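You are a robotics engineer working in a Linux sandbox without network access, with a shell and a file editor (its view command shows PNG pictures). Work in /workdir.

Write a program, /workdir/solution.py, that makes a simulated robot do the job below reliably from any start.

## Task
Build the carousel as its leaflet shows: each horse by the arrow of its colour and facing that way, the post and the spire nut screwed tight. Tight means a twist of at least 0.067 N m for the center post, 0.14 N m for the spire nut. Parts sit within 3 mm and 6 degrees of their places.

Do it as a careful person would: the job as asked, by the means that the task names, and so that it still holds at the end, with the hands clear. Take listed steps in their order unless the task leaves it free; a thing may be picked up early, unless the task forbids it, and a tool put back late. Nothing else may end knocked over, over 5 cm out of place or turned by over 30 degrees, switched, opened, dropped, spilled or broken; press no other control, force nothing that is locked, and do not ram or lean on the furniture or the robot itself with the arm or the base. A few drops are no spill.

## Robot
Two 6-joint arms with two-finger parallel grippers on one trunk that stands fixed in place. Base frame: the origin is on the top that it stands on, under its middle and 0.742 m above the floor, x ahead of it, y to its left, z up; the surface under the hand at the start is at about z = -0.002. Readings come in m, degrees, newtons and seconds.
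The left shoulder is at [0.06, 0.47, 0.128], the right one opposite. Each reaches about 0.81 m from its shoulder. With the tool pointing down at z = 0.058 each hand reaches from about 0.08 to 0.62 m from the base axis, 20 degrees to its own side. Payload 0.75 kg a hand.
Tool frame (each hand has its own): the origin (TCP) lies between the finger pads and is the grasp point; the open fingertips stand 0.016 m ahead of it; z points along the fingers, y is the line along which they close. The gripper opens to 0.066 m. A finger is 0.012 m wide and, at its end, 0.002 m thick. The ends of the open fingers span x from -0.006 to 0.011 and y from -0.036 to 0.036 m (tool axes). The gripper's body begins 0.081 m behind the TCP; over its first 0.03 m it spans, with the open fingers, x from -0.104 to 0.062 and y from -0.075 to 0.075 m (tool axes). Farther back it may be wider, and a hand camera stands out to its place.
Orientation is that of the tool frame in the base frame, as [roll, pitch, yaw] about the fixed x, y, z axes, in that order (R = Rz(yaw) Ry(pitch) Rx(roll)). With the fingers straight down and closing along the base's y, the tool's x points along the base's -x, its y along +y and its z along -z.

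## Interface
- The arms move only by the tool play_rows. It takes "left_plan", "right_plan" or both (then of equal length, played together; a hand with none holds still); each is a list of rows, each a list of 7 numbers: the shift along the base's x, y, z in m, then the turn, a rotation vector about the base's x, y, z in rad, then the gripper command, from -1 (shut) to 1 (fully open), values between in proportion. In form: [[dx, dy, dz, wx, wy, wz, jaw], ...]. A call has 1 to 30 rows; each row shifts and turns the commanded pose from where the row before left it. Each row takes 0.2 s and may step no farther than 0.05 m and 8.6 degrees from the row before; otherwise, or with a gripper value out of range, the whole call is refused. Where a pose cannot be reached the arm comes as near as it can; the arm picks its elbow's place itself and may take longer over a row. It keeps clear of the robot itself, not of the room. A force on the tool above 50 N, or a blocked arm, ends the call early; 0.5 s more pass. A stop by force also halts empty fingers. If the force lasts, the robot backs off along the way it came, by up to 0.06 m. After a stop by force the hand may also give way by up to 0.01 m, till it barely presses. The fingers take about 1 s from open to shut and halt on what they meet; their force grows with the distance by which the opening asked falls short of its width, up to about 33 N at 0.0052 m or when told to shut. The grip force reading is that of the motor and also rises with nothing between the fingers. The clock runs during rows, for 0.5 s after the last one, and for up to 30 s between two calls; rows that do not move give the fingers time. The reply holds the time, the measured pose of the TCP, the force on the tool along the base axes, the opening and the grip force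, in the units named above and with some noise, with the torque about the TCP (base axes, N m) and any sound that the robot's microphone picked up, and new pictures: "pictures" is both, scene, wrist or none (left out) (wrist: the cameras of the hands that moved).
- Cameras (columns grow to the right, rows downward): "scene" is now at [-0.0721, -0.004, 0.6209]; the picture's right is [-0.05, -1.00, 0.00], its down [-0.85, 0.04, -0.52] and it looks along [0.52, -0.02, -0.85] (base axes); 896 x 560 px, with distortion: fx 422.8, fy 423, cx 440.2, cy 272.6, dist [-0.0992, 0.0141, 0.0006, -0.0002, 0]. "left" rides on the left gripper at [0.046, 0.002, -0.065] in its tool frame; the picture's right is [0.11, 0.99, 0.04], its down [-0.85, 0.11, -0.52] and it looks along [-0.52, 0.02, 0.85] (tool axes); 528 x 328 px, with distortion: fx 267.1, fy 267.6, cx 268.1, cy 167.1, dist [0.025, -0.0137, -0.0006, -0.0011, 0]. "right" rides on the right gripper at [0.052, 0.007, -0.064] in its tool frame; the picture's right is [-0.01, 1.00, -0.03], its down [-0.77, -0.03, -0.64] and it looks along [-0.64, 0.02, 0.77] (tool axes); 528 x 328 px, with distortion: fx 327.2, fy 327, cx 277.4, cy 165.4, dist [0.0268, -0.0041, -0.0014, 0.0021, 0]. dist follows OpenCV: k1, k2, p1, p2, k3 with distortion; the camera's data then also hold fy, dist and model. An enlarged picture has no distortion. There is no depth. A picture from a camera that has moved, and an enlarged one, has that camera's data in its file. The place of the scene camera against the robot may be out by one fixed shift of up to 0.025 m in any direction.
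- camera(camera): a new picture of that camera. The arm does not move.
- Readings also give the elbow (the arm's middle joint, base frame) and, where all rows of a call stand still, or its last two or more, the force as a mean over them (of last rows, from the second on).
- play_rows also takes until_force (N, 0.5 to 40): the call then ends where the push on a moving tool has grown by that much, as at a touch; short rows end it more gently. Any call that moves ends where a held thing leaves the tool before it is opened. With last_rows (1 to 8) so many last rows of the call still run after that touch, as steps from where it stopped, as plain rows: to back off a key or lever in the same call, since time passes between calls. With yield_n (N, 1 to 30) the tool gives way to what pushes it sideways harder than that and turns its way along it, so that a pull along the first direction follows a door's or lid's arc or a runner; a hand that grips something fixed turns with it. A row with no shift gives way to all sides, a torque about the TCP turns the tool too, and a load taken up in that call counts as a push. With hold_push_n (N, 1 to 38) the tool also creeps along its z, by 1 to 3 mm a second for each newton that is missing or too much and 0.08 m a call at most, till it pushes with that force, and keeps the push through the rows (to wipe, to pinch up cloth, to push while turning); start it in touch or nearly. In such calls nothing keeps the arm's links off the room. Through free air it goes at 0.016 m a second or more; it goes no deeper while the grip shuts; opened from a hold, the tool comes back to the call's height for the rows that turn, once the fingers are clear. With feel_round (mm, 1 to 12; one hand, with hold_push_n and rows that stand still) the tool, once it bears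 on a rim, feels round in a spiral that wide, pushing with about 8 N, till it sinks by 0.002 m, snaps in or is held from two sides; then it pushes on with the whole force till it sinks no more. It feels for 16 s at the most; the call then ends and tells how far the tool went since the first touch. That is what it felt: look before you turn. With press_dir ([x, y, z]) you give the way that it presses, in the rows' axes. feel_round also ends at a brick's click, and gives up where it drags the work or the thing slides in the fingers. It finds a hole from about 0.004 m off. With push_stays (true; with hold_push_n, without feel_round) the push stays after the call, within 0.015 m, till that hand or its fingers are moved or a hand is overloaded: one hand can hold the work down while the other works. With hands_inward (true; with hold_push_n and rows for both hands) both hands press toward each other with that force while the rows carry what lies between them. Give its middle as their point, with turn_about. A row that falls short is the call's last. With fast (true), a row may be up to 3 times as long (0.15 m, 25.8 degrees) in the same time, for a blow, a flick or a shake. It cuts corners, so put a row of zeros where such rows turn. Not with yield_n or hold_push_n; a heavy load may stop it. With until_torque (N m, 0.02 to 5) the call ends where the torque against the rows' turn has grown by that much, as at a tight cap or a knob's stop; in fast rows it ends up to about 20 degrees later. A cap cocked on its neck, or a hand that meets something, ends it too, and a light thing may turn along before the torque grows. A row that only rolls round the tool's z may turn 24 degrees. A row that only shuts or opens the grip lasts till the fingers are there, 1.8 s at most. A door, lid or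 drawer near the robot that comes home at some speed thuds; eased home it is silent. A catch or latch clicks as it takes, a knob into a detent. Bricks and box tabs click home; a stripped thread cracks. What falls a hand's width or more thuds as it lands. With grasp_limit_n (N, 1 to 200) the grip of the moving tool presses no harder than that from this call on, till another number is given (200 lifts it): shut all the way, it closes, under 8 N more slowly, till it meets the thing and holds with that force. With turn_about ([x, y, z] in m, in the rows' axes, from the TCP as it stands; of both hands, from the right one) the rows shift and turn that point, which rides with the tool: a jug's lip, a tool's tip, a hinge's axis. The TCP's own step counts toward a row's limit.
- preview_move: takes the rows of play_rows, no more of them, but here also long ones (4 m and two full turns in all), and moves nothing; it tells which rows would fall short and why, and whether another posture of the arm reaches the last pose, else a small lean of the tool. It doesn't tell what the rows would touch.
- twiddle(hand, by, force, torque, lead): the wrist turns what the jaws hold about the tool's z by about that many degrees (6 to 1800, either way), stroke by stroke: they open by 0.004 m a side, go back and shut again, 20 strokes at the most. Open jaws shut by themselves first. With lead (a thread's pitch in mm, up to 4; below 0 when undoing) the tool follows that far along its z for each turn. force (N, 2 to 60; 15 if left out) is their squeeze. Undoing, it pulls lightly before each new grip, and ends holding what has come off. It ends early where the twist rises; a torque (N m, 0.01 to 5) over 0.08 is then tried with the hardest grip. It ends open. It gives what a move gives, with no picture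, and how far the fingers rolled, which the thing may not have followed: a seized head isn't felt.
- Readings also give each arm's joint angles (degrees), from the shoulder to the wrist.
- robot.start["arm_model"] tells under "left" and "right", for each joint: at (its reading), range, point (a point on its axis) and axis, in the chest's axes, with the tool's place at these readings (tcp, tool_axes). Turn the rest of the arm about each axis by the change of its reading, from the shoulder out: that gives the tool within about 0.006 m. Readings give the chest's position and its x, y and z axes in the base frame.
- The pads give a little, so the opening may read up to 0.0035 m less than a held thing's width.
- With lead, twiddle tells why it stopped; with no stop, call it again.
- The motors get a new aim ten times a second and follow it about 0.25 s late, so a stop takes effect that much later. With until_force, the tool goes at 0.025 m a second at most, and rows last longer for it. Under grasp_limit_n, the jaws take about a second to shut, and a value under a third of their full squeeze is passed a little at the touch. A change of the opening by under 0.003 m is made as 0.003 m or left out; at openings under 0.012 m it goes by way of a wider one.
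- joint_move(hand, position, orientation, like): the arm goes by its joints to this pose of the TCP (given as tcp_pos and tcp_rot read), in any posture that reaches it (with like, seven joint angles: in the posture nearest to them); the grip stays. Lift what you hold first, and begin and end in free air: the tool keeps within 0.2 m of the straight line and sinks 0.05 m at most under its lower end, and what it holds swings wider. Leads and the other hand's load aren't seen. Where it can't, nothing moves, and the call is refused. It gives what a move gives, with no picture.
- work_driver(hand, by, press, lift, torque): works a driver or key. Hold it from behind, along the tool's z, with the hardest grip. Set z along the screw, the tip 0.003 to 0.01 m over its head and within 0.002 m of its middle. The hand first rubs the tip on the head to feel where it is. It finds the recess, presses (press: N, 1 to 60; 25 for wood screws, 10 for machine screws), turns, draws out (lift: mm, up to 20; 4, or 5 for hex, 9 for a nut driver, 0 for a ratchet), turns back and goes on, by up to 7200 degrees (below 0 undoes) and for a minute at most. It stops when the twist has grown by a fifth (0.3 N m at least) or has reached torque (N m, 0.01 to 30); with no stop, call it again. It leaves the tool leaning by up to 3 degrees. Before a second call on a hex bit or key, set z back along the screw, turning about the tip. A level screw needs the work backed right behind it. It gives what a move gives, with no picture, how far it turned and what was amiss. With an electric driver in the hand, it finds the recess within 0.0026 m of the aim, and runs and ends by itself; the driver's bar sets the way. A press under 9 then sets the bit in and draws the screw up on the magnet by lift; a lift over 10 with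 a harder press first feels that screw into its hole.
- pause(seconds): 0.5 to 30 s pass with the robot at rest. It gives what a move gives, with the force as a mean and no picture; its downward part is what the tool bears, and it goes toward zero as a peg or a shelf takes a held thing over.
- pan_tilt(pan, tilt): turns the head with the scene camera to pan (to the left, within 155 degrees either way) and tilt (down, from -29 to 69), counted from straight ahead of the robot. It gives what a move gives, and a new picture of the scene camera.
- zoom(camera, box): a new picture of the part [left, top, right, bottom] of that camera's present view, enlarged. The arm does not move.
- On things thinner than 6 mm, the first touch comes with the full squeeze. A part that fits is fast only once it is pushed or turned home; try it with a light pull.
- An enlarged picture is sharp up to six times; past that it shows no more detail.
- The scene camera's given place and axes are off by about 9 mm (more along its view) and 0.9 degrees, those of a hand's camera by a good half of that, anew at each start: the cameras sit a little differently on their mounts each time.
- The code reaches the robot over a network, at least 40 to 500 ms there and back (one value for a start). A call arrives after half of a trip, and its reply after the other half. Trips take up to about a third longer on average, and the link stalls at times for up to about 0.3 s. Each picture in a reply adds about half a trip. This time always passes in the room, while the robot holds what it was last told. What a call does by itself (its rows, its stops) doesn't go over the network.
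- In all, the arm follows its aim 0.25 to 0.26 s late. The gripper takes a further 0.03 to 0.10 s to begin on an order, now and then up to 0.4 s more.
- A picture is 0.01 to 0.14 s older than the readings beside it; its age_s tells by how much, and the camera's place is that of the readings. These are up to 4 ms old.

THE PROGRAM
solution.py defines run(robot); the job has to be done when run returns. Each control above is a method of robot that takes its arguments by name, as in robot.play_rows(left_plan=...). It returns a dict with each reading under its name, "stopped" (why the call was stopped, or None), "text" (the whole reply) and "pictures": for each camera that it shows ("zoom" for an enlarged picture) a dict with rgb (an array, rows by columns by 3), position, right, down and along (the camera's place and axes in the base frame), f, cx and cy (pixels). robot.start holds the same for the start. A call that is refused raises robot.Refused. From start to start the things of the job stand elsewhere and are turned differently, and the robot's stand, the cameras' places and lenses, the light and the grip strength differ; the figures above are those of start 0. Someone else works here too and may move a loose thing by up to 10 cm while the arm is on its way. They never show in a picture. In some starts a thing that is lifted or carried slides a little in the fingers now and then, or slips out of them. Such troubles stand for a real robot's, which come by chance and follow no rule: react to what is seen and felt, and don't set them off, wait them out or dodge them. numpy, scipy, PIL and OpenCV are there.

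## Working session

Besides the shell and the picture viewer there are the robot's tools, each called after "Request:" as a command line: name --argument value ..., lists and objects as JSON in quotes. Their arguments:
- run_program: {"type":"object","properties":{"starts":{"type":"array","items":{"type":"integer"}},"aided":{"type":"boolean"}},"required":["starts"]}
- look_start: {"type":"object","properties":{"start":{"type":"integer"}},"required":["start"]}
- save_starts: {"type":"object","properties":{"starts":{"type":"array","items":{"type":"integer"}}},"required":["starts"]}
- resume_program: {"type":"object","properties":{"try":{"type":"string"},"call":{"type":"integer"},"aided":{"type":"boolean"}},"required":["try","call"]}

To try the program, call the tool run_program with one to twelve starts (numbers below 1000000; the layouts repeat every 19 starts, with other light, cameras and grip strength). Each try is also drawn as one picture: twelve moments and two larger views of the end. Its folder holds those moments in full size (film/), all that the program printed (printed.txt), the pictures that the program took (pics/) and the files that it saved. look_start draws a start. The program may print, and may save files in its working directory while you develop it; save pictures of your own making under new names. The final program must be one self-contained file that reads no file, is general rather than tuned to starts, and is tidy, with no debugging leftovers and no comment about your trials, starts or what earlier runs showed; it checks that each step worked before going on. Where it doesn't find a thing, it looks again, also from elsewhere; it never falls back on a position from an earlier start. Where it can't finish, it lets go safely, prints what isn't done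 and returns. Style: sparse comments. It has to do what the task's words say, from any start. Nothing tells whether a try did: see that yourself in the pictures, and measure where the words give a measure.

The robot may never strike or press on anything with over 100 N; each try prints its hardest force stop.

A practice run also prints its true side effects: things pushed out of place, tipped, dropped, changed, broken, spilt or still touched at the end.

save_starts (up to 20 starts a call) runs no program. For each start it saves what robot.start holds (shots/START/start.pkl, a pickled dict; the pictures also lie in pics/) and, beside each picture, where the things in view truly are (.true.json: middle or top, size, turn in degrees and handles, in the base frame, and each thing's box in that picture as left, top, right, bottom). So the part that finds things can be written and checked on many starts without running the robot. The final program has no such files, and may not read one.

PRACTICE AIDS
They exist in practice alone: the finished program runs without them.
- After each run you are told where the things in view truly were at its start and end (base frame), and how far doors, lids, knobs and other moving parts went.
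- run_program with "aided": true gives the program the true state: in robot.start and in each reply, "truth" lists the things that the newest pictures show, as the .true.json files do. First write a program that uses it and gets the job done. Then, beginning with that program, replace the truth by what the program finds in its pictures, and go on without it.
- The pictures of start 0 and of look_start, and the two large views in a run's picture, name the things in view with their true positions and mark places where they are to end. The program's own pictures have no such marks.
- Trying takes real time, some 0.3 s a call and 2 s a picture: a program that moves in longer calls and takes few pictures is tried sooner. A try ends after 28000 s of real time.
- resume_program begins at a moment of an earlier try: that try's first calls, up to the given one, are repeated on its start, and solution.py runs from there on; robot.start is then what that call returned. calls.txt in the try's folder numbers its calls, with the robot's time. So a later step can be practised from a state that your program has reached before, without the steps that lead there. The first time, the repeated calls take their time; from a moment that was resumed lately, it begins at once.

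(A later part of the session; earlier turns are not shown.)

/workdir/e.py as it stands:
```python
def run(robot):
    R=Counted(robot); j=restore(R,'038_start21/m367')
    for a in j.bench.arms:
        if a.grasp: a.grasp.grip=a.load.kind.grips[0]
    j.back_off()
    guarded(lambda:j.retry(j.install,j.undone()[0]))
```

View /workdir/v/a.png

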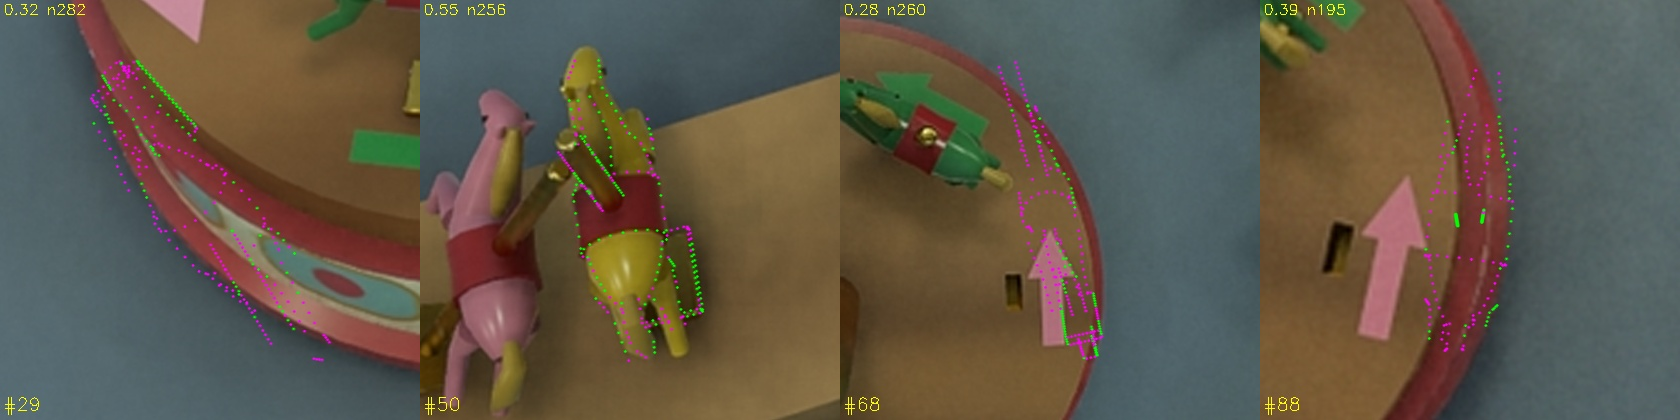

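```bash
cd /workdir && cp e_full.py e.py && sh mk.sh && wc -l src/*.py && cat src/a_geom.py src/b_view.py src/c_shape.py
```

```text
   190 src/a_geom.py
   116 src/b_view.py
   118 src/c_shape.py
   174 src/e_fit.py
   186 src/f_arm.py
   162 src/g_room.py
   176 src/h_kit.py
   169 src/i_bench.py
   112 src/j_calib.py
   341 src/k_survey.py
   130 src/l_plan.py
   388 src/m_work.py
   110 src/x_dev.py
  2372 total
import itertools

import cv2
import numpy as np
from scipy import ndimage
from scipy.linalg import block_diag
from scipy.optimize import differential_evolution, linear_sum_assignment
from scipy.sparse.csgraph import dijkstra
from scipy.spatial.transform import Rotation

DEG = np.pi / 180
MM = 1e-3
X, Y, Z = np.eye(3)


class Mishap(Exception):
    """A step didn't go as planned."""


# ---------------------------------------------------------------- geometry

def unit(v):
    v = np.asarray(v, float)
    return v / np.maximum(np.linalg.norm(v, axis=-1, keepdims=True), 1e-12)


def norm(v):
    return np.linalg.norm(v, axis=-1)


def wrap(a):
    return (a + np.pi) % (2 * np.pi) - np.pi


def rot(v):
    return cv2.Rodrigues(np.asarray(v, float))[0]


def rotvec(R):
    return Rotation.from_matrix(R).as_rotvec()


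def rz(a):
    c, s = np.cos(a), np.sin(a)
    return np.array([[c, -s, 0], [s, c, 0], [0, 0, 1.]])


def ry(a):
    c, s = np.cos(a), np.sin(a)
    return np.array([[c, 0, s], [0, 1., 0], [-s, 0, c]])


def heading(a):
    return np.array([np.cos(a), np.sin(a), 0.])


def pose(R=None, p=(0, 0, 0)):
    T = np.eye(4)
    if R is not None:
        T[:3, :3] = R
    T[:3, 3] = p
    return T


def inv(T):
    return pose(T[:3, :3].T, -T[:3, :3].T @ T[:3, 3])


def apply(T, P):
    return np.asarray(P, float) @ T[:3, :3].T + T[:3, 3]


def shifted(T, d):
    return pose(T[:3, :3], T[:3, 3] + d)


def nudged(T, x):
    """T shifted by x[:3] and turned about its own origin by x[3:6]."""
    return pose(rot(x[3:6]) @ T[:3, :3], T[:3, 3] + x[:3])


def offset(A, B):
    """The nudge that takes A to B."""
    return np.r_[B[:3, 3] - A[:3, 3], rotvec(B[:3, :3] @ A[:3, :3].T)]


def turned(T, v, about):
    R = rot(v)
    return pose(R, about - R @ about) @ T


def spin(T, about, turns):
    return [turned(T, a * Z, about) for a in turns]


def swing(a, b):
    """The shortest turn, as a rotation vector, from direction a to direction b."""
    c = np.cross(a, b)
    return unit(c) * np.arctan2(norm(c), np.dot(a, b))


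def between(a, b, count):
    return [a + (b - a) * t for t in np.arange(1, count + 1) / count]


def yaw_of(T):
    return np.arctan2(T[1, 0], T[0, 0])


def tilt_of(T):
    return np.arccos(np.clip(T[2, 2], -1, 1))


# ---------------------------------------------------------------- kinematics

class Kinematics:
    """A six-joint arm with a spherical wrist, measured from the robot's own arm model."""
    JOINTS = [0, 1, 3, 4, 5, 6]

    def __init__(self, start, side):
        model = start["arm_model"][side]
        points = np.array(model["point"]) + [0, 0, round(start["chest position"][2], 3)]
        mirror = np.sign(model["axis"][0][2])
        self.signs = np.array([mirror, 1, 1, mirror, 1, mirror])
        self.limits = np.array(model["range"])[self.JOINTS] * DEG
        self.shoulder = points[1]
        self.upper = norm(points[3] - points[1])
        self.bend = swing(Z, points[3] - points[1]) @ model["axis"][1] - model["at"][1] * DEG
        self.fore = norm(points[5] - points[3])
        self.hand = norm(np.subtract(model["tcp"], model["point"][5]))

    def chain(self, q):
        """Elbow, wrist and tool pose."""
        R = rz(q[0])
        elbow = self.shoulder + R @ ry(q[1] + self.bend)[:, 2] * self.upper
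        R = R @ ry(q[1] + q[2])
        wrist = elbow + R[:, 2] * self.fore
        R = R @ rz(q[3]) @ ry(q[4]) @ rz(q[5])
        return elbow, wrist, pose(R, wrist + R[:, 2] * self.hand)

    def fk(self, q):
        return self.chain(q)[2]

    def jacobian(self, q, point):
        """How a point of the hand shifts and turns with each joint."""
        elbow, wrist, T = self.chain(q)
        across, fore = heading(q[0] + np.pi / 2), unit(wrist - elbow)
        axes = np.array([Z, across, across, fore, rot(q[3] * fore) @ across, T[:3, 2]])
        levers = apply(T, point) - [self.shoulder, self.shoulder, elbow, wrist, wrist, wrist]
        return np.c_[np.cross(axes, levers), axes].T

    def weight(self, q):
        """The torque of the arm's own weight on each joint, roughly."""
        elbow, wrist, T = self.chain(q)
        out, across = heading(q[0]), heading(q[0] + np.pi / 2)
        hand = .78 * T[:3, 2] - .08 * T[:3, 0]
        fore = hand + 11.9 * (wrist - elbow)
        upper = fore + 20.7 * (elbow - self.shoulder)
        a, b = hand @ out, hand @ across
        return np.array([0, upper @ out, fore @ out, -b * np.sin(q[1] + q[2]),
                         a * np.cos(q[3]) + b * np.sin(q[3]) * np.cos(q[1] + q[2]), .08 * T[2, 1]])

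    def ik(self, T):
        """Joint angles for a tool pose, with the elbow up and the wrist bent forward, or None."""
        w = T[:3, 3] - T[:3, 2] * self.hand - self.shoulder
        d = norm(w)
        c = (d * d - self.upper ** 2 - self.fore ** 2) / (2 * self.upper * self.fore)
        if not -1 < c < 1:
            return None
        fold = np.arccos(c)
        lean = np.arccos(w[2] / d) - np.arctan2(self.fore * np.sin(fold), self.upper + self.fore * c)
        q0, q1, q2 = np.arctan2(w[1], w[0]), lean - self.bend, fold + self.bend
        M = (rz(q0) @ ry(q1 + q2)).T @ T[:3, :3]
        return np.array([q0, q1, q2, np.arctan2(M[1, 2], M[0, 2]), tilt_of(M), np.arctan2(M[2, 1], -M[2, 0])])

    def joints(self, reply, side):
        """Joint angles from a reply, refined by its finer readings of the tool and the elbow."""
        q0 = np.array(reply[side + "_joint angles"])[self.JOINTS] * DEG * self.signs
        R = Rotation.from_euler("xyz", reply[side + "_tcp_rot"], degrees=True).as_matrix()
        T = pose(R, reply[side + "_tcp_pos"])

        def misfit(q):
            elbow, _, tool = self.chain(q)
            d = offset(T, tool)
            return np.r_[(q - q0) / (.03 * DEG), d[:3] / 5e-5, d[3:] / (.03 * DEG),
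                         (elbow - reply[side + "_elbow"]) / 5e-5]

        r = misfit(q0)
        J = np.array([(misfit(q0 + 1e-5 * e) - r) / 1e-5 for e in np.eye(6)]).T
        return q0 - np.linalg.lstsq(J, r, rcond=None)[0]


# ---------------------------------------------------------------- pictures

class View:
    """A picture with its lens and the pose T of its camera (x right, y down, z along)."""
    slack = np.eye(3) * (.05 * MM) ** 2  # covariance of the camera's place

    def __init__(self, picture):
        self.rgb = np.ascontiguousarray(picture["rgb"])
        self.size = np.array(self.rgb.shape[1::-1])
        self.f = np.array([picture["f"], picture.get("fy", picture["f"])])
        self.c = np.array([picture["cx"], picture["cy"]]) - .5
        self.dist = np.array(picture.get("dist", np.zeros(5)), float)
        u, _, vt = np.linalg.svd(np.column_stack([picture[k] for k in ("right", "down", "along")]))
        self.told = pose(u @ vt, picture["position"])
        self.T = self.told

    @property
    def eye(self):
        return self.T[:3, 3]

    def loosen(self, across, along=1.5 * MM):
        ray = self.rays(self.size / 2)
        self.slack = self.slack + np.eye(3) * across ** 2 + np.outer(ray, ray) * along ** 2
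        return self

    def shrink(self, factor):
        size = np.round(self.size / max(factor, 1)).astype(int)
        self.rgb = cv2.resize(self.rgb, size, interpolation=cv2.INTER_AREA)
        self.f, self.c, self.size = self.f * size / self.size, (self.c + .5) * size / self.size - .5, size

    def project(self, P, T=None):
        P = apply(inv(self.T if T is None else T), P)
        xy = P[..., :2] / np.maximum(P[..., 2:], 1e-3)
        if self.dist.any():
            k1, k2, p1, p2, k3 = self.dist
            x, y = xy[..., 0], xy[..., 1]
            r = np.minimum(x * x + y * y, 2.5)
            g = 1 + r * (k1 + r * (k2 + r * k3))
            xy = np.stack([x * g + 2 * p1 * x * y + p2 * (r + 2 * x * x),
                           y * g + 2 * p2 * x * y + p1 * (r + 2 * y * y)], -1)
        return xy * self.f + self.c

    def rays(self, px):
        px = np.asarray(px, float)
        xy = ((px - self.c) / self.f).reshape(-1, 1, 2)
        if self.dist.any():
            xy = cv2.undistortPointsIter(xy, np.eye(3), self.dist, None, None, (3, 30, 1e-7))
        return unit(np.c_[xy[:, 0], np.ones(len(xy))] @ self.T[:3, :3].T).reshape(px.shape[:-1] + (3,))

    def on_level(self, px, z):
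        d = self.rays(px)
        return self.eye + d * ((z - self.eye[2]) / np.minimum(d[..., 2], -1e-3))[..., None]

    def inside(self, px, margin=0):
        return np.all((px >= margin) & (px <= self.size - 1 - margin), -1)

    def sample(self, px, image=None):
        image = self.rgb if image is None else image
        px = np.asarray(px, np.float32)
        flat = px.reshape(-1, 2)
        grid = np.resize(flat, (-(-len(flat) // 256), 256, 2))
        out = cv2.remap(image, grid, None, cv2.INTER_LINEAR, borderMode=cv2.BORDER_REPLICATE)
        return out.reshape(-1, *image.shape[2:])[:len(flat)].reshape(px.shape[:-1] + image.shape[2:]).astype(np.float32)


# Against the table, in logarithms: red over green, blue over green, and brightness.
TINTS = {"wood": (.42, -.52, -.1), "brass": (.34, -.9, -.45), "cream": (.17, -.23, .5), "red": (.85, -.1, 0),
         "teal": (-.48, -.13, -.13), "black": (.13, -.13, -.8), "pink": (.57, 0, .3), "green": (-.5, -.65, -.3),
         "white": (.14, -.19, .55), "blue": (-.35, .38, -.15), "yellow": (.3, -1.25, 0)}


def tints_of(view):
    r, g, b = np.moveaxis(np.log(cv2.GaussianBlur(view.rgb.astype(np.float32), (0, 0), .8) + 4), 2, 0)
    return np.dstack([r - g, b - g, (r + g + b) / 3])


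def unlikeness(tints, name):
    """Shade and gloss change how bright and how deep a colour is far more than its hue."""
    d, hue = tints - TINTS[name], np.array(TINTS[name][:2])
    deep, off = d[..., :2] @ unit(hue), d[..., :2] @ (unit(hue)[::-1] * [1, -1])
    return (deep / (.03 + .28 * norm(hue))) ** 2 + (off / (.06 + .12 * norm(hue))) ** 2 + (d[..., 2] / .4) ** 2


class Camera:
    def __init__(self, robot, name, arm=None):
        self.robot, self.name, self.arm = robot, name, arm
        self.lens = View(robot.start["pictures"][name])
        self.fix = np.eye(4)

    @property
    def T(self):
        return self.arm.T @ self.arm.mount if self.arm else self.lens.told @ self.fix

    def covers(self, P, margin=0):
        return (apply(inv(self.T), P)[..., 2] > .02) & self.lens.inside(self.lens.project(P, self.T), margin)

    def shot(self, points=None, margin=0):
        """A new picture, enlarged to the points and a margin round them if there are any."""
        zoom = 1
        if points is not None:
            T, size = self.T, self.lens.size
            px = self.lens.project(np.reshape(points, (-1, 1, 3)) + margin * np.vstack([T[:3, :2].T, -T[:3, :2].T]), T)
            low, high = np.clip([px.min((0, 1)), px.max((0, 1))], 0, size)
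            zoom = min(*size / (high - low + 1), 6)
        if zoom < 1.15:
            reply = self.robot.camera(camera=self.name)
        else:
            low = np.clip((low + high - size / zoom) / 2, 0, size - size / zoom)
            reply = self.robot.zoom(camera=self.name, box=[int(v) for v in (*low, *low + size / zoom)])
        view = View(*reply["pictures"].values())
        view.T, view.camera = self.T, self
        if points is not None:  # finer detail, such as threads, isn't in the shapes
            view.shrink(view.f[0] * .27 * MM / norm(np.reshape(points, (-1, 3)).mean(0) - view.eye))
        return view


# ---------------------------------------------------------------- shapes and their edges

class Lathe:
    """A solid of revolution. The profile (radius, height) runs from below, round the outside, to the top."""

    def __init__(self, profile, step=2., rings=None, lines=(), rough=.15):
        self.profile = np.array(profile, float)
        self.step, self.rough = step, rough
        self.rings = range(1, len(profile) - 1) if rings is None else rings
        self.lines = lines
        self.T = np.eye(4)
        d = np.diff(self.profile, axis=0)
        self.normals = unit(np.c_[d[:, 1], -d[:, 0]])

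    def edges(self, eye):
        circles = [(*self.profile[i], self.normals[max(i - 1, 0):i + 1]) for i in self.rings]
        for r, z, normals in circles + [(r, z, [(1, 0)]) for r, z in self.lines]:
            a = np.linspace(0, 2 * np.pi, int(np.clip(2 * np.pi * r / self.step, 20, 90)), endpoint=False)
            out = np.c_[np.cos(a), np.sin(a), 0 * a]
            P = r * out + z * Z
            facing = np.max([np.sum((n[0] * out + n[1] * Z) * unit(eye - P), 1) for n in normals], 0) > .03
            yield P[facing], np.cross(Z, out)[facing]
        for a, b, n in zip(self.profile, self.profile[1:], self.normals):
            c = (n[0] * a[0] - n[1] * (eye[2] - a[1])) / (n[0] * norm(eye[:2]) + 1e-9)
            if n[0] > .05 and abs(c) < .95 and norm(b - a) > 1.5:
                count = int(np.clip(norm(b - a) / self.step, 3, 30))
                rs, zs = (a + np.outer((np.arange(count) + .5) / count, b - a)).T
                for sign in (-1, 1):
                    out = heading(np.arctan2(eye[1], eye[0]) + sign * np.arccos(c))
                    P = np.outer(rs, out) + np.outer(zs, Z)
                    yield P, np.tile(unit(P[-1] - P[0]), (count, 1))

    def depth(self, P):
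        """Roughly how deep the points lie inside; below zero outside."""
        best = np.full(P.shape[:-1], -1e3)
        r, z = np.hypot(P[..., 0], P[..., 1]), P[..., 2]
        for a, b, n in zip(self.profile, self.profile[1:], self.normals):
            if n[0] > .05:
                side = (a[0] - r) * n[0] + (a[1] - z) * n[1]
                best = np.maximum(best, np.minimum(side, np.minimum(z - a[1], b[1] - z) + .1))
        return best


class Block:
    def __init__(self, low, high, step=2., rough=.2):
        self.mid, self.half = np.add(low, high) / 2, np.subtract(high, low) / 2
        self.step, self.rough = step, rough
        self.T = np.eye(4)

    def edges(self, eye):
        for i, a, b in itertools.product(range(3), (-1, 1), (-1, 1)):
            u, v, w = np.roll(np.eye(3), -i, 0)
            mid = self.mid + (a * v + b * w) * self.half
            count = int(2 * self.half[i] / self.step)
            if count > 1 and max(a * v @ unit(eye - mid), b * w @ unit(eye - mid)) > .05:
                t = (2 * np.arange(count) + 1) / count - 1
                yield mid + np.outer(t * self.half[i], u), np.tile(u, (count, 1))

    def depth(self, P):
        return np.min(self.half - np.abs(P - self.mid), -1)


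class Outline:
    """A flat figure on a top face."""
    depth = None
    rough = .15

    def __init__(self, corners, step=2.):
        self.corners = np.c_[corners, np.zeros(len(corners))]
        self.step = step
        self.T = np.eye(4)

    def edges(self, eye):
        for a, b in zip(self.corners, np.roll(self.corners, -1, 0)):
            count = max(1, int(norm(b - a) / self.step))
            if eye[2] > 0:
                yield a + np.outer((np.arange(count) + 1) / (count + 1), b - a), np.tile(unit(b - a), (count, 1))


def placed(piece, T):
    twin = object.__new__(type(piece))
    twin.__dict__.update(piece.__dict__, T=T @ piece.T)
    return twin


def limb(a, b, radii, y=0, rings=(), rough=.6):
    """A round piece from a to b, both given as (x, z)."""
    a, b = np.array([a[0], y, a[1]]), np.array([b[0], y, b[1]])
    profile = [(0, 0), *zip(radii, np.linspace(0, norm(b - a), len(radii))), (0, norm(b - a))]
    return placed(Lathe(profile, 2., rings, rough=rough), pose(rot(swing(Z, b - a)), a))


class Shape:
    """Pieces in the kit's nominal millimetres, each true to its 'rough'. Shape.mm is such a millimetre in metres."""
    mm = MM

    def __init__(self, *pieces):
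        self.pieces = pieces

    def depth(self, T, P):
        local = apply(inv(T), P) / self.mm
        return self.mm * np.max([p.depth(apply(inv(p.T), local)) for p in self.pieces if p.depth]
                                or [np.full(P.shape[:-1], -1e3)], 0)

    def hides(self, T, P, eye):
        steps = np.r_[.7, 1.5, 2.5, np.arange(4, 30, 2.), np.arange(30, 200, 4.)] * MM
        return self.depth(T, P[:, None] + steps[:, None] * unit(eye - P)[:, None]).max(1) > .15 * MM

    def edges(self, T, eye):
        """Visible edge points, their tangents and their roughness, in the shape's own frame."""
        local = apply(inv(T), eye) / self.mm
        found = [(apply(p.T, P), D @ p.T[:3, :3].T, np.full(len(P), p.rough))
                 for p in self.pieces for P, D in p.edges(apply(inv(p.T), local))]
        P, D, rough = (np.concatenate(a) for a in zip(*found))
        seen = ~self.hides(np.eye(4), P * self.mm, local * self.mm)
        return P[seen] * self.mm, D[seen], rough[seen] * self.mm
```

```bash
cd /workdir && cat src/e_fit.py src/f_arm.py
```

```text
# ---------------------------------------------------------------- fitting shapes to pictures

class Sight:
    """The edges of one shape as one view should show them."""

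    def __init__(self, shape, T, view, hidden=None):
        self.view = view
        P, D, rough = shape.edges(T, view.eye)
        keep = view.inside(view.project(apply(T, P)), 3) & (apply(inv(view.T) @ T, P)[:, 2] > .02)
        if hidden and keep.any():
            keep[keep] = ~hidden(apply(T, P[keep]), view)
        keep &= keep.sum() > min(.1 * len(P), 15)
        self.P, self.D, self.rough = P[keep], D[keep], rough[keep]
        self.px_per_m = view.f[0] / max(norm(apply(T, P.mean(0)) - view.eye), .02) if len(P) else 1.

    def lay(self, T):
        px = self.view.project(apply(T, self.P))
        along = unit(self.view.project(apply(T, self.P + 1e-4 * self.D)) - px)
        return px, along[:, ::-1] * [1, -1]

    def probe(self, T, reach):
        """Collect the picture's edges that cross each point's normal within reach pixels."""
        self.px, self.n = self.lay(T)
        t = np.arange(-np.ceil(reach) - 1, np.ceil(reach) + 1.1, .5)
        e = edge_strength(self.view.sample(self.px[:, None] + t[:, None] * self.n[:, None], gradients(self.view)),
                          self.n[:, None])
        a, b, c = e[:, :-2], e[:, 1:-1], e[:, 2:]
        peak = (b > a) & (b >= c) & (b > .4 * ndimage.maximum_filter1d(b, 13, axis=1))
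        best = np.argsort(-b * peak, 1)[:, :4]
        place = t[1:-1] + .25 * (a - c) / np.minimum(a - 2 * b + c, -1e-9) * peak
        self.at = np.take_along_axis(place, best, 1)
        self.clear = np.take_along_axis(clearness(b) * peak, best, 1)

    def pull(self, T, sigma):
        """Each point's distance to its likely edge, the weight of that, and its change with a nudge of T."""
        W = apply(T, self.P)
        px = self.view.project(W)
        r = self.at - np.sum((px - self.px) * self.n, 1)[:, None]
        w = self.clear * np.exp(-.5 * (r / sigma) ** 2)
        total = w.sum(1) + 1e-9
        g = np.stack([np.sum((self.view.project(W + 1e-5 * e) - px) * self.n, 1) / 1e-5 for e in np.eye(3)], 1)
        return (w * r).sum(1) / total, np.minimum(total, 1), np.c_[g, np.cross(W - T[:3, 3], g)]


def gradients(view, shrink=1):
    """The colour structure tensor of a view, in units of its grain."""
    cache = view.__dict__.setdefault("tensors", {})
    if shrink not in cache:
        image = np.sqrt(view.rgb.astype(np.float32) + 8)
        if shrink > 1:
            image = cv2.resize(image, None, fx=1 / shrink, fy=1 / shrink, interpolation=cv2.INTER_AREA)
        image = cv2.GaussianBlur(image, (0, 0), .7)
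        image = 2 * image - image.mean(2, keepdims=True)
        gx, gy = cv2.Scharr(image, -1, 1, 0) / 32, cv2.Scharr(image, -1, 0, 1) / 32
        tensor = np.dstack([(gx * gx).sum(2), (gx * gy).sum(2), (gy * gy).sum(2)])
        cache[shrink] = tensor / np.float32(np.median(tensor[..., 0] + tensor[..., 2]) + .03 ** 2)
    return cache[shrink]


def edge_strength(tensor, n):
    x, y = n[..., 0], n[..., 1]
    across = tensor[..., 0] * x * x + 2 * tensor[..., 1] * x * y + tensor[..., 2] * y * y
    return np.sqrt(np.maximum(across - 2.5 * (tensor[..., 0] + tensor[..., 2] - across), 0))


def clearness(strength):
    return strength ** 3 / (strength ** 3 + 2.5 ** 3)


def edge_maps(view, shrink):
    """For twelve directions, how clearly an edge of that direction runs near each pixel."""
    cache = view.__dict__.setdefault("maps", {})
    if shrink not in cache:
        maps = []
        for i in range(12):
            e = edge_strength(gradients(view, shrink), heading(i * np.pi / 12).astype(np.float32))
            e = cv2.GaussianBlur(clearness(e / 1.5), (0, 0), 1)
            maps.append(e - .7 * cv2.GaussianBlur(e, (0, 0), 5))
        cache[shrink] = np.array(maps)
    return cache[shrink]


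def slide(sight, T, reach, shrink):
    """Scores of the shape's outline shifted over the picture by up to reach shrunk pixels."""
    maps = edge_maps(sight.view, shrink)
    px, n = sight.lay(T)
    bins = np.round(np.arctan2(n[:, 1], n[:, 0]) * 12 / np.pi).astype(int) % 12
    score = np.zeros((2 * reach + 1,) * 2, np.float32)
    for (x, y), k in zip(np.round((px + .5) / shrink - .5).astype(int) - reach, bins):
        part = maps[k, max(y, 0):max(y + 2 * reach + 1, 0), max(x, 0):max(x + 2 * reach + 1, 0)]
        score[max(-y, 0):, max(-x, 0):][:part.shape[0], :part.shape[1]] += part
    return score / max(len(px), 1)


def stiffness(shift, turn, axes=np.eye(3)):
    """Inverse covariance of a nudge from its standard deviations along the given axes."""
    A = np.kron(np.eye(2), axes)
    return A @ np.diag(np.r_[np.ones(3) * shift, np.ones(3) * turn] ** -2.) @ A.T


class Fit:
    """The pose of a shape that suits its edges in the views, and a prior belief, best.

    Each view may be out of place as its slack allows; shifts tells by how much the shape seems moved in it."""

    def __init__(self, shape, T, views, prior, reach, hidden, start=None, shifts=0):
        self.T = T if start is None else start
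        self.shifts = np.zeros((len(views), 3)) + shifts
        belief = block_diag(prior, *[np.linalg.inv(v.slack) for v in views])
        for stages in ((1, .5), (.2, 0)):
            self.sights = [Sight(shape, shifted(self.T, d), v, hidden) for v, d in zip(views, self.shifts)]
            used = [(i, s) for i, s in enumerate(self.sights) if len(s.P) > 5]
            for stage in stages:
                for i, s in used:
                    s.wide = np.maximum(np.maximum(stage * reach / 2, s.rough) * s.px_per_m, 1.2)
                    s.probe(shifted(self.T, self.shifts[i]), 2.5 * s.wide.max())
                for k in (1, 1, .8, .7, .7):
                    H, g = belief.copy(), belief @ np.r_[offset(self.T, T), -self.shifts.ravel()]
                    for i, s in used:
                        r, s.weight, J = s.pull(shifted(self.T, self.shifts[i]), k * s.wide[:, None])
                        J, columns = np.c_[J, J[:, :3]], np.r_[0:6, 6 + 3 * i:9 + 3 * i]
                        W = s.weight / (1 + (s.rough * s.px_per_m) ** 2 + (k * s.wide) ** 2)
                        H[np.ix_(columns, columns)] += J.T @ (J * W[:, None])
                        g[columns] += J.T @ (W * r)
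                    step = np.linalg.solve(H, g)
                    self.T, self.shifts = nudged(self.T, step), self.shifts + step[6:].reshape(-1, 3)
        self.spread = np.linalg.inv(H)[:6, :6]
        self.slacks = [np.linalg.inv(H[i:i + 3, i:i + 3]) for i in range(6, len(H), 3)]
        self.supports = np.array([s.weight.sum() if len(s.P) > 5 else 0. for s in self.sights])
        self.shares = self.supports / [max(len(s.P), 1) for s in self.sights]
        self.support = self.supports.sum()
        self.count = sum(len(s.P) for s in self.sights)
        self.share = self.support / max(self.count, 1)
        d = np.r_[offset(T, self.T), self.shifts.ravel()]
        self.strain = d @ belief @ d
        self.merit = self.share * self.support - .1 * self.strain


def seek(shape, T, view, prior, reach, grain, variants=None, hidden=None, tries=3):
    """Search one view for the shape within reach of T, with edges blurred to grain, and fit the best finds."""
    finds = []
    for V in variants or [T]:
        sight = Sight(shape, V, view, hidden)
        if len(sight.P) > 10:
            shrink = int(np.clip(round(grain * view.f[0] / norm(T[:3, 3] - view.eye)), 1, 8))
            cells = int(reach * sight.px_per_m / shrink) + 1
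            score = slide(sight, V, cells, shrink)
            middle = apply(V, sight.P.mean(0))
            peaks = np.argwhere(score == ndimage.maximum_filter(score, 7))
            for y, x in sorted(peaks, key=lambda p: -score[tuple(p)])[:tries]:
                ray = view.rays(view.project(middle) + (np.array([x, y]) - cells) * shrink)
                across = (np.eye(3) - np.outer(ray, ray)) / (.1 * MM) ** 2
                step = np.linalg.solve(across + prior[:3, :3], across @ (view.eye - middle))
                finds.append((score[y, x], shifted(V, step)))
    finds.sort(key=lambda f: -f[0])
    starts = [V for score, V in finds[:tries] if score >= .7 * finds[0][0]] or [T]
    return max((Fit(shape, T, [view], prior, 3 * grain, hidden, V) for V in starts), key=lambda f: f.merit)


def agree(shape, T, views, prior, hidden, plain=.55, variants=None):
    """Fit a shape to several views. A view that doesn't plainly bear the fit out is searched for a better start."""
    fit = Fit(shape, T, views, prior, 4 * MM, hidden)
    loose = block_diag(np.eye(3) / (6 * MM) ** 2, prior[3:, 3:])
    for i, view in enumerate(views):
        if len(fit.sights[i].P) > 25 and fit.shares[i] < max(plain, .75 * fit.shares.max()):
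            alone = seek(shape, T, view, loose, .012, MM, variants, hidden, 2)
            if alone.share > max(fit.shares[i] + .06, .4):
                shifts, middle = fit.shifts.copy(), alone.sights[0].P.mean(0)
                shifts[i] = apply(alone.T, middle) + alone.shifts[0] - apply(fit.T, middle)
                fit = max(fit, Fit(shape, T, views, prior, 4 * MM, hidden, alone.T),
                          Fit(shape, T, views, prior, 3 * MM, hidden, fit.T, shifts), key=lambda f: f.merit)
    return fit


# ---------------------------------------------------------------- an arm

class Arm:
    """Moves in true joint angles. The readings differ from them, and each joint hangs on its aim like on a spring."""
    OPEN = 66 * MM
    SPRING = np.array([1.85, 2.4, 4.4, .6, 1.7, .18]) / DEG
    FRICTION = np.array([.35, 1.4, 1.3, .11, .37, .05])
    SAG = np.array([0, .15, .12, .6, .5, 0]) * DEG
    JITTER = np.array([.08, .16, .3, .12, .2, .17]) * DEG

    def __init__(self, robot, side):
        self.robot, self.side = robot, side
        self.kin = Kinematics(robot.start, side)
        self.errors = np.zeros((3, 6))  # of the camera's mount, of the joints' zeros, and their sag
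        self.aim, self.doubt = np.zeros(6), 1e6
        self.note(robot.start)
        self.find_aim()
        self.bracket = inv(self.kin.fk(self.read)) @ View(robot.start["pictures"][side]).told
        heavy = np.array([0, 1, 1, 0, 0, 0])
        self.drags = np.c_[self.FRICTION, .15 * heavy, -.1 * heavy, np.zeros(6)]
        self.drag_doubts = np.array([np.diag([.3 * f, .05 * h, .05 * h, .1 * f]) ** 2 for f, h in zip(self.FRICTION, heavy)])
        self.opening = self.OPEN
        self.load = self.grasp = None

    def note(self, reply):
        self.reply = reply
        self.read = self.kin.joints(reply, self.side)
        self.gap = reply[self.side + "_finger_gap"]
        wrench = np.r_[reply.get(self.side + "_mean force", reply[self.side + "_force"]), reply[self.side + "_torque"]]
        self.torques = -wrench @ self.kin.jacobian(self.read, -self.kin.hand * Z)

    def find_aim(self):
        """In free air the torques tell where the aim has drifted to."""
        surprise = self.read + self.torques / self.SPRING - self.aim
        self.doubt += max(np.mean((surprise / self.JITTER) ** 2) - 4, 0)
        self.doubt /= self.doubt + 1
        self.aim = self.aim + self.doubt * surprise

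    def true(self, read):
        return read + self.errors[1] + self.errors[2] * self.kin.weight(read)

    def reading(self, q):
        read = q - self.errors[1]
        for _ in range(2):
            read = read + q - self.true(read)
        return read

    @property
    def q(self):
        return self.true(self.read)

    @property
    def T(self):
        return self.kin.fk(self.q)

    @property
    def mount(self):
        return nudged(self.bracket, self.errors[0])

    def solve(self, T, margin=5 * DEG):
        """True joint angles for a pose that keep off the limits, the stretched elbow and the straight wrist."""
        q = self.kin.ik(T)
        if q is None:
            return None
        low, high = self.kin.limits.T.copy()
        low[2], low[4] = self.kin.bend + 8 * DEG + margin, 12 * DEG + margin
        both = np.array([q, q - self.errors[1]])
        return q if np.all((both > low + margin) & (both < high - margin)) else None

    def command(self, aim):
        return self.kin.fk(aim - self.SAG * self.kin.weight(aim))

    def send(self, aims, **options):
        """Play one row for each aim."""
        jaw = float(np.clip(2 * self.opening / self.OPEN - 1, -1, 1))
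        rows, at = [], self.command(self.aim)
        for aim in aims:
            to = self.command(aim)
            step = offset(at, to)
            count = int(max(norm(step[:3]) / .049, norm(step[3:]) / (8.5 * DEG))) + 1
            if np.abs(step[:3]).max() < .08 * MM and np.abs(step[3:]).max() < .02 * DEG:
                step, to = 0 * step, at  # too short to be played, so it goes into the next row
            rows += [(step / count).tolist() + [jaw]] * count
            at = to
        self.doubt += .15 + (np.abs(aims[-1] - self.aim)[:5].max() / (6 * DEG)) ** 2
        self.aim = aims[-1]
        for part in np.array_split(rows, (len(rows) + 29) // 30):
            reply = self.robot.play_rows(**{self.side + "_plan": part.tolist()}, **options)
            if reply["stopped"]:
                break
        self.note(reply)
        if reply["stopped"]:
            self.aim, self.doubt = self.read + self.torques / self.SPRING, 1e3
            raise Mishap(f"the {self.side} arm was {reply['stopped']}")

    def drag_terms(self, read, way):
        weight = self.kin.weight(read)
        return np.c_[way, way * np.abs(weight), weight, np.ones(6)]

    def drag(self, read, way):
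        """The torques that it takes to move the joints that way through free air."""
        torques = np.sum(self.drag_terms(read, way) * self.drags, 1)
        return torques + self.load.kind.weight * self.kin.jacobian(read, 0 * Z)[2] if self.load else torques

    def learn_drag(self, way, moved):
        self.drag_doubts[:, 3, 3] += (self.FRICTION * (.03 + .1 * min(norm(moved), 1))) ** 2
        surprise = self.torques - self.drag(self.read, way)
        for j in np.flatnonzero((np.abs(way) > .6) & (way * moved > 2 * self.JITTER)):
            h, P = self.drag_terms(self.read, way)[j], self.drag_doubts[j]
            gain = P @ h / (h @ P @ h + (.2 * self.FRICTION[j]) ** 2)
            self.drags[j] += gain * surprise[j]
            P -= np.outer(gain, h @ P)

    def lead(self, path):
        """Aims that draw the joints along a path against their friction, and the way that each moves at the end."""
        want = np.array([self.read] + [self.reading(q) for q in path])
        slack = (self.drag(self.read, np.ones(6)) - self.drag(self.read, np.zeros(6))) / self.SPRING
        needed = np.tanh(np.ptp(want, axis=0) / (.5 * self.JITTER))
        aims = []
        for a, b in zip(want, want[1:]):
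            shaken = .65 * self.JITTER * np.log(np.minimum(len(want), 1 + self.JITTER / (np.abs(b - a) + 1e-9)))
            way = np.sign(b - a) * needed * np.clip(1 - shaken / slack, 0, 1)  # the jitter helps a slow joint along
            aims += [q + self.drag(q, way) / self.SPRING for q in ([b] if aims else [a, b])]
        return aims, way

    def follow(self, path, free=True):
        """Run through joint angles, a row each."""
        start = self.read
        aims, way = self.lead(path)
        self.send(aims + 2 * aims[-1:])
        if self.load and self.grasp.grip.is_empty(self.gap):
            raise Mishap(f"the {self.load.name} has left the fingers")
        if free:
            self.find_aim()
            self.learn_drag(way, self.read - start)

    def press(self, point, force, poses):
        """Go through some poses while a point of the hand presses straight down. Returns the twist on the last joint."""
        levers, path = -self.kin.jacobian(self.q, point)[2], [self.q] + self.path(poses)
        aims, way = self.lead(path)
        for aim, q in zip(aims, map(self.reading, [self.q] + path)):
            aim[1] = q[1] + self.drag(q, np.ones(6))[1] / self.SPRING[1]
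            aim += force * levers / self.SPRING
        twists = []
        while len(twists) < 1 + 3 * any(twist > .1 for twist in twists):
            self.send(aims[-1:] if twists else aims + aims[-1:])
            twists.append(self.torques[5] - .7 * way[5] * self.FRICTION[5])
        return np.mean(twists)

    def sweep(self, corners):
        """Go straight in joint space from corner to corner, easing in and out."""
        path, a = [], self.q
        for b in corners:
            poses = [self.kin.fk(q) for q in [a] + between(a, b, 6)]
            steps = np.array([offset(A, B) for A, B in zip(poses, poses[1:])])
            rows = int(6 * max(norm(steps[:, :3]).max() / .032, norm(steps[:, 3:]).max() / (5.5 * DEG))) + 3
            path += [a + (b - a) * t * t * (3 - 2 * t) for t in between(0, 1, rows)]
            a = b
        self.follow(path)

    def path(self, poses):
        path = [self.solve(T, 0) for T in poses]
        if any(q is None for q in path):
            raise Mishap(f"the {self.side} arm can't reach on")
        return path

    def glide(self, T, pace=6 * MM, free=True):
        """Go along a straight line, by pace each row."""
        A = self.T
        step = offset(A, T)
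        rows = int(max(norm(step[:3]), .08 * norm(step[3:])) / pace) + 1
        self.follow(self.path([nudged(A, step * t) for t in between(0, 1, rows)]), free)

    def settle(self, T, point, across, along, tries=6):
        """Edge a point of the hand up to where it is in pose T, to within so much across and along the vertical."""
        for _ in range(tries):
            miss = apply(T, point) - apply(self.T, point)
            if norm(miss[:2]) < across and abs(miss[2]) < along:
                return
            self.glide(T, 2 * MM)

    def grip(self, opening, force=200):
        self.opening = opening
        self.send([self.aim] * 2, grasp_limit_n=force)
```

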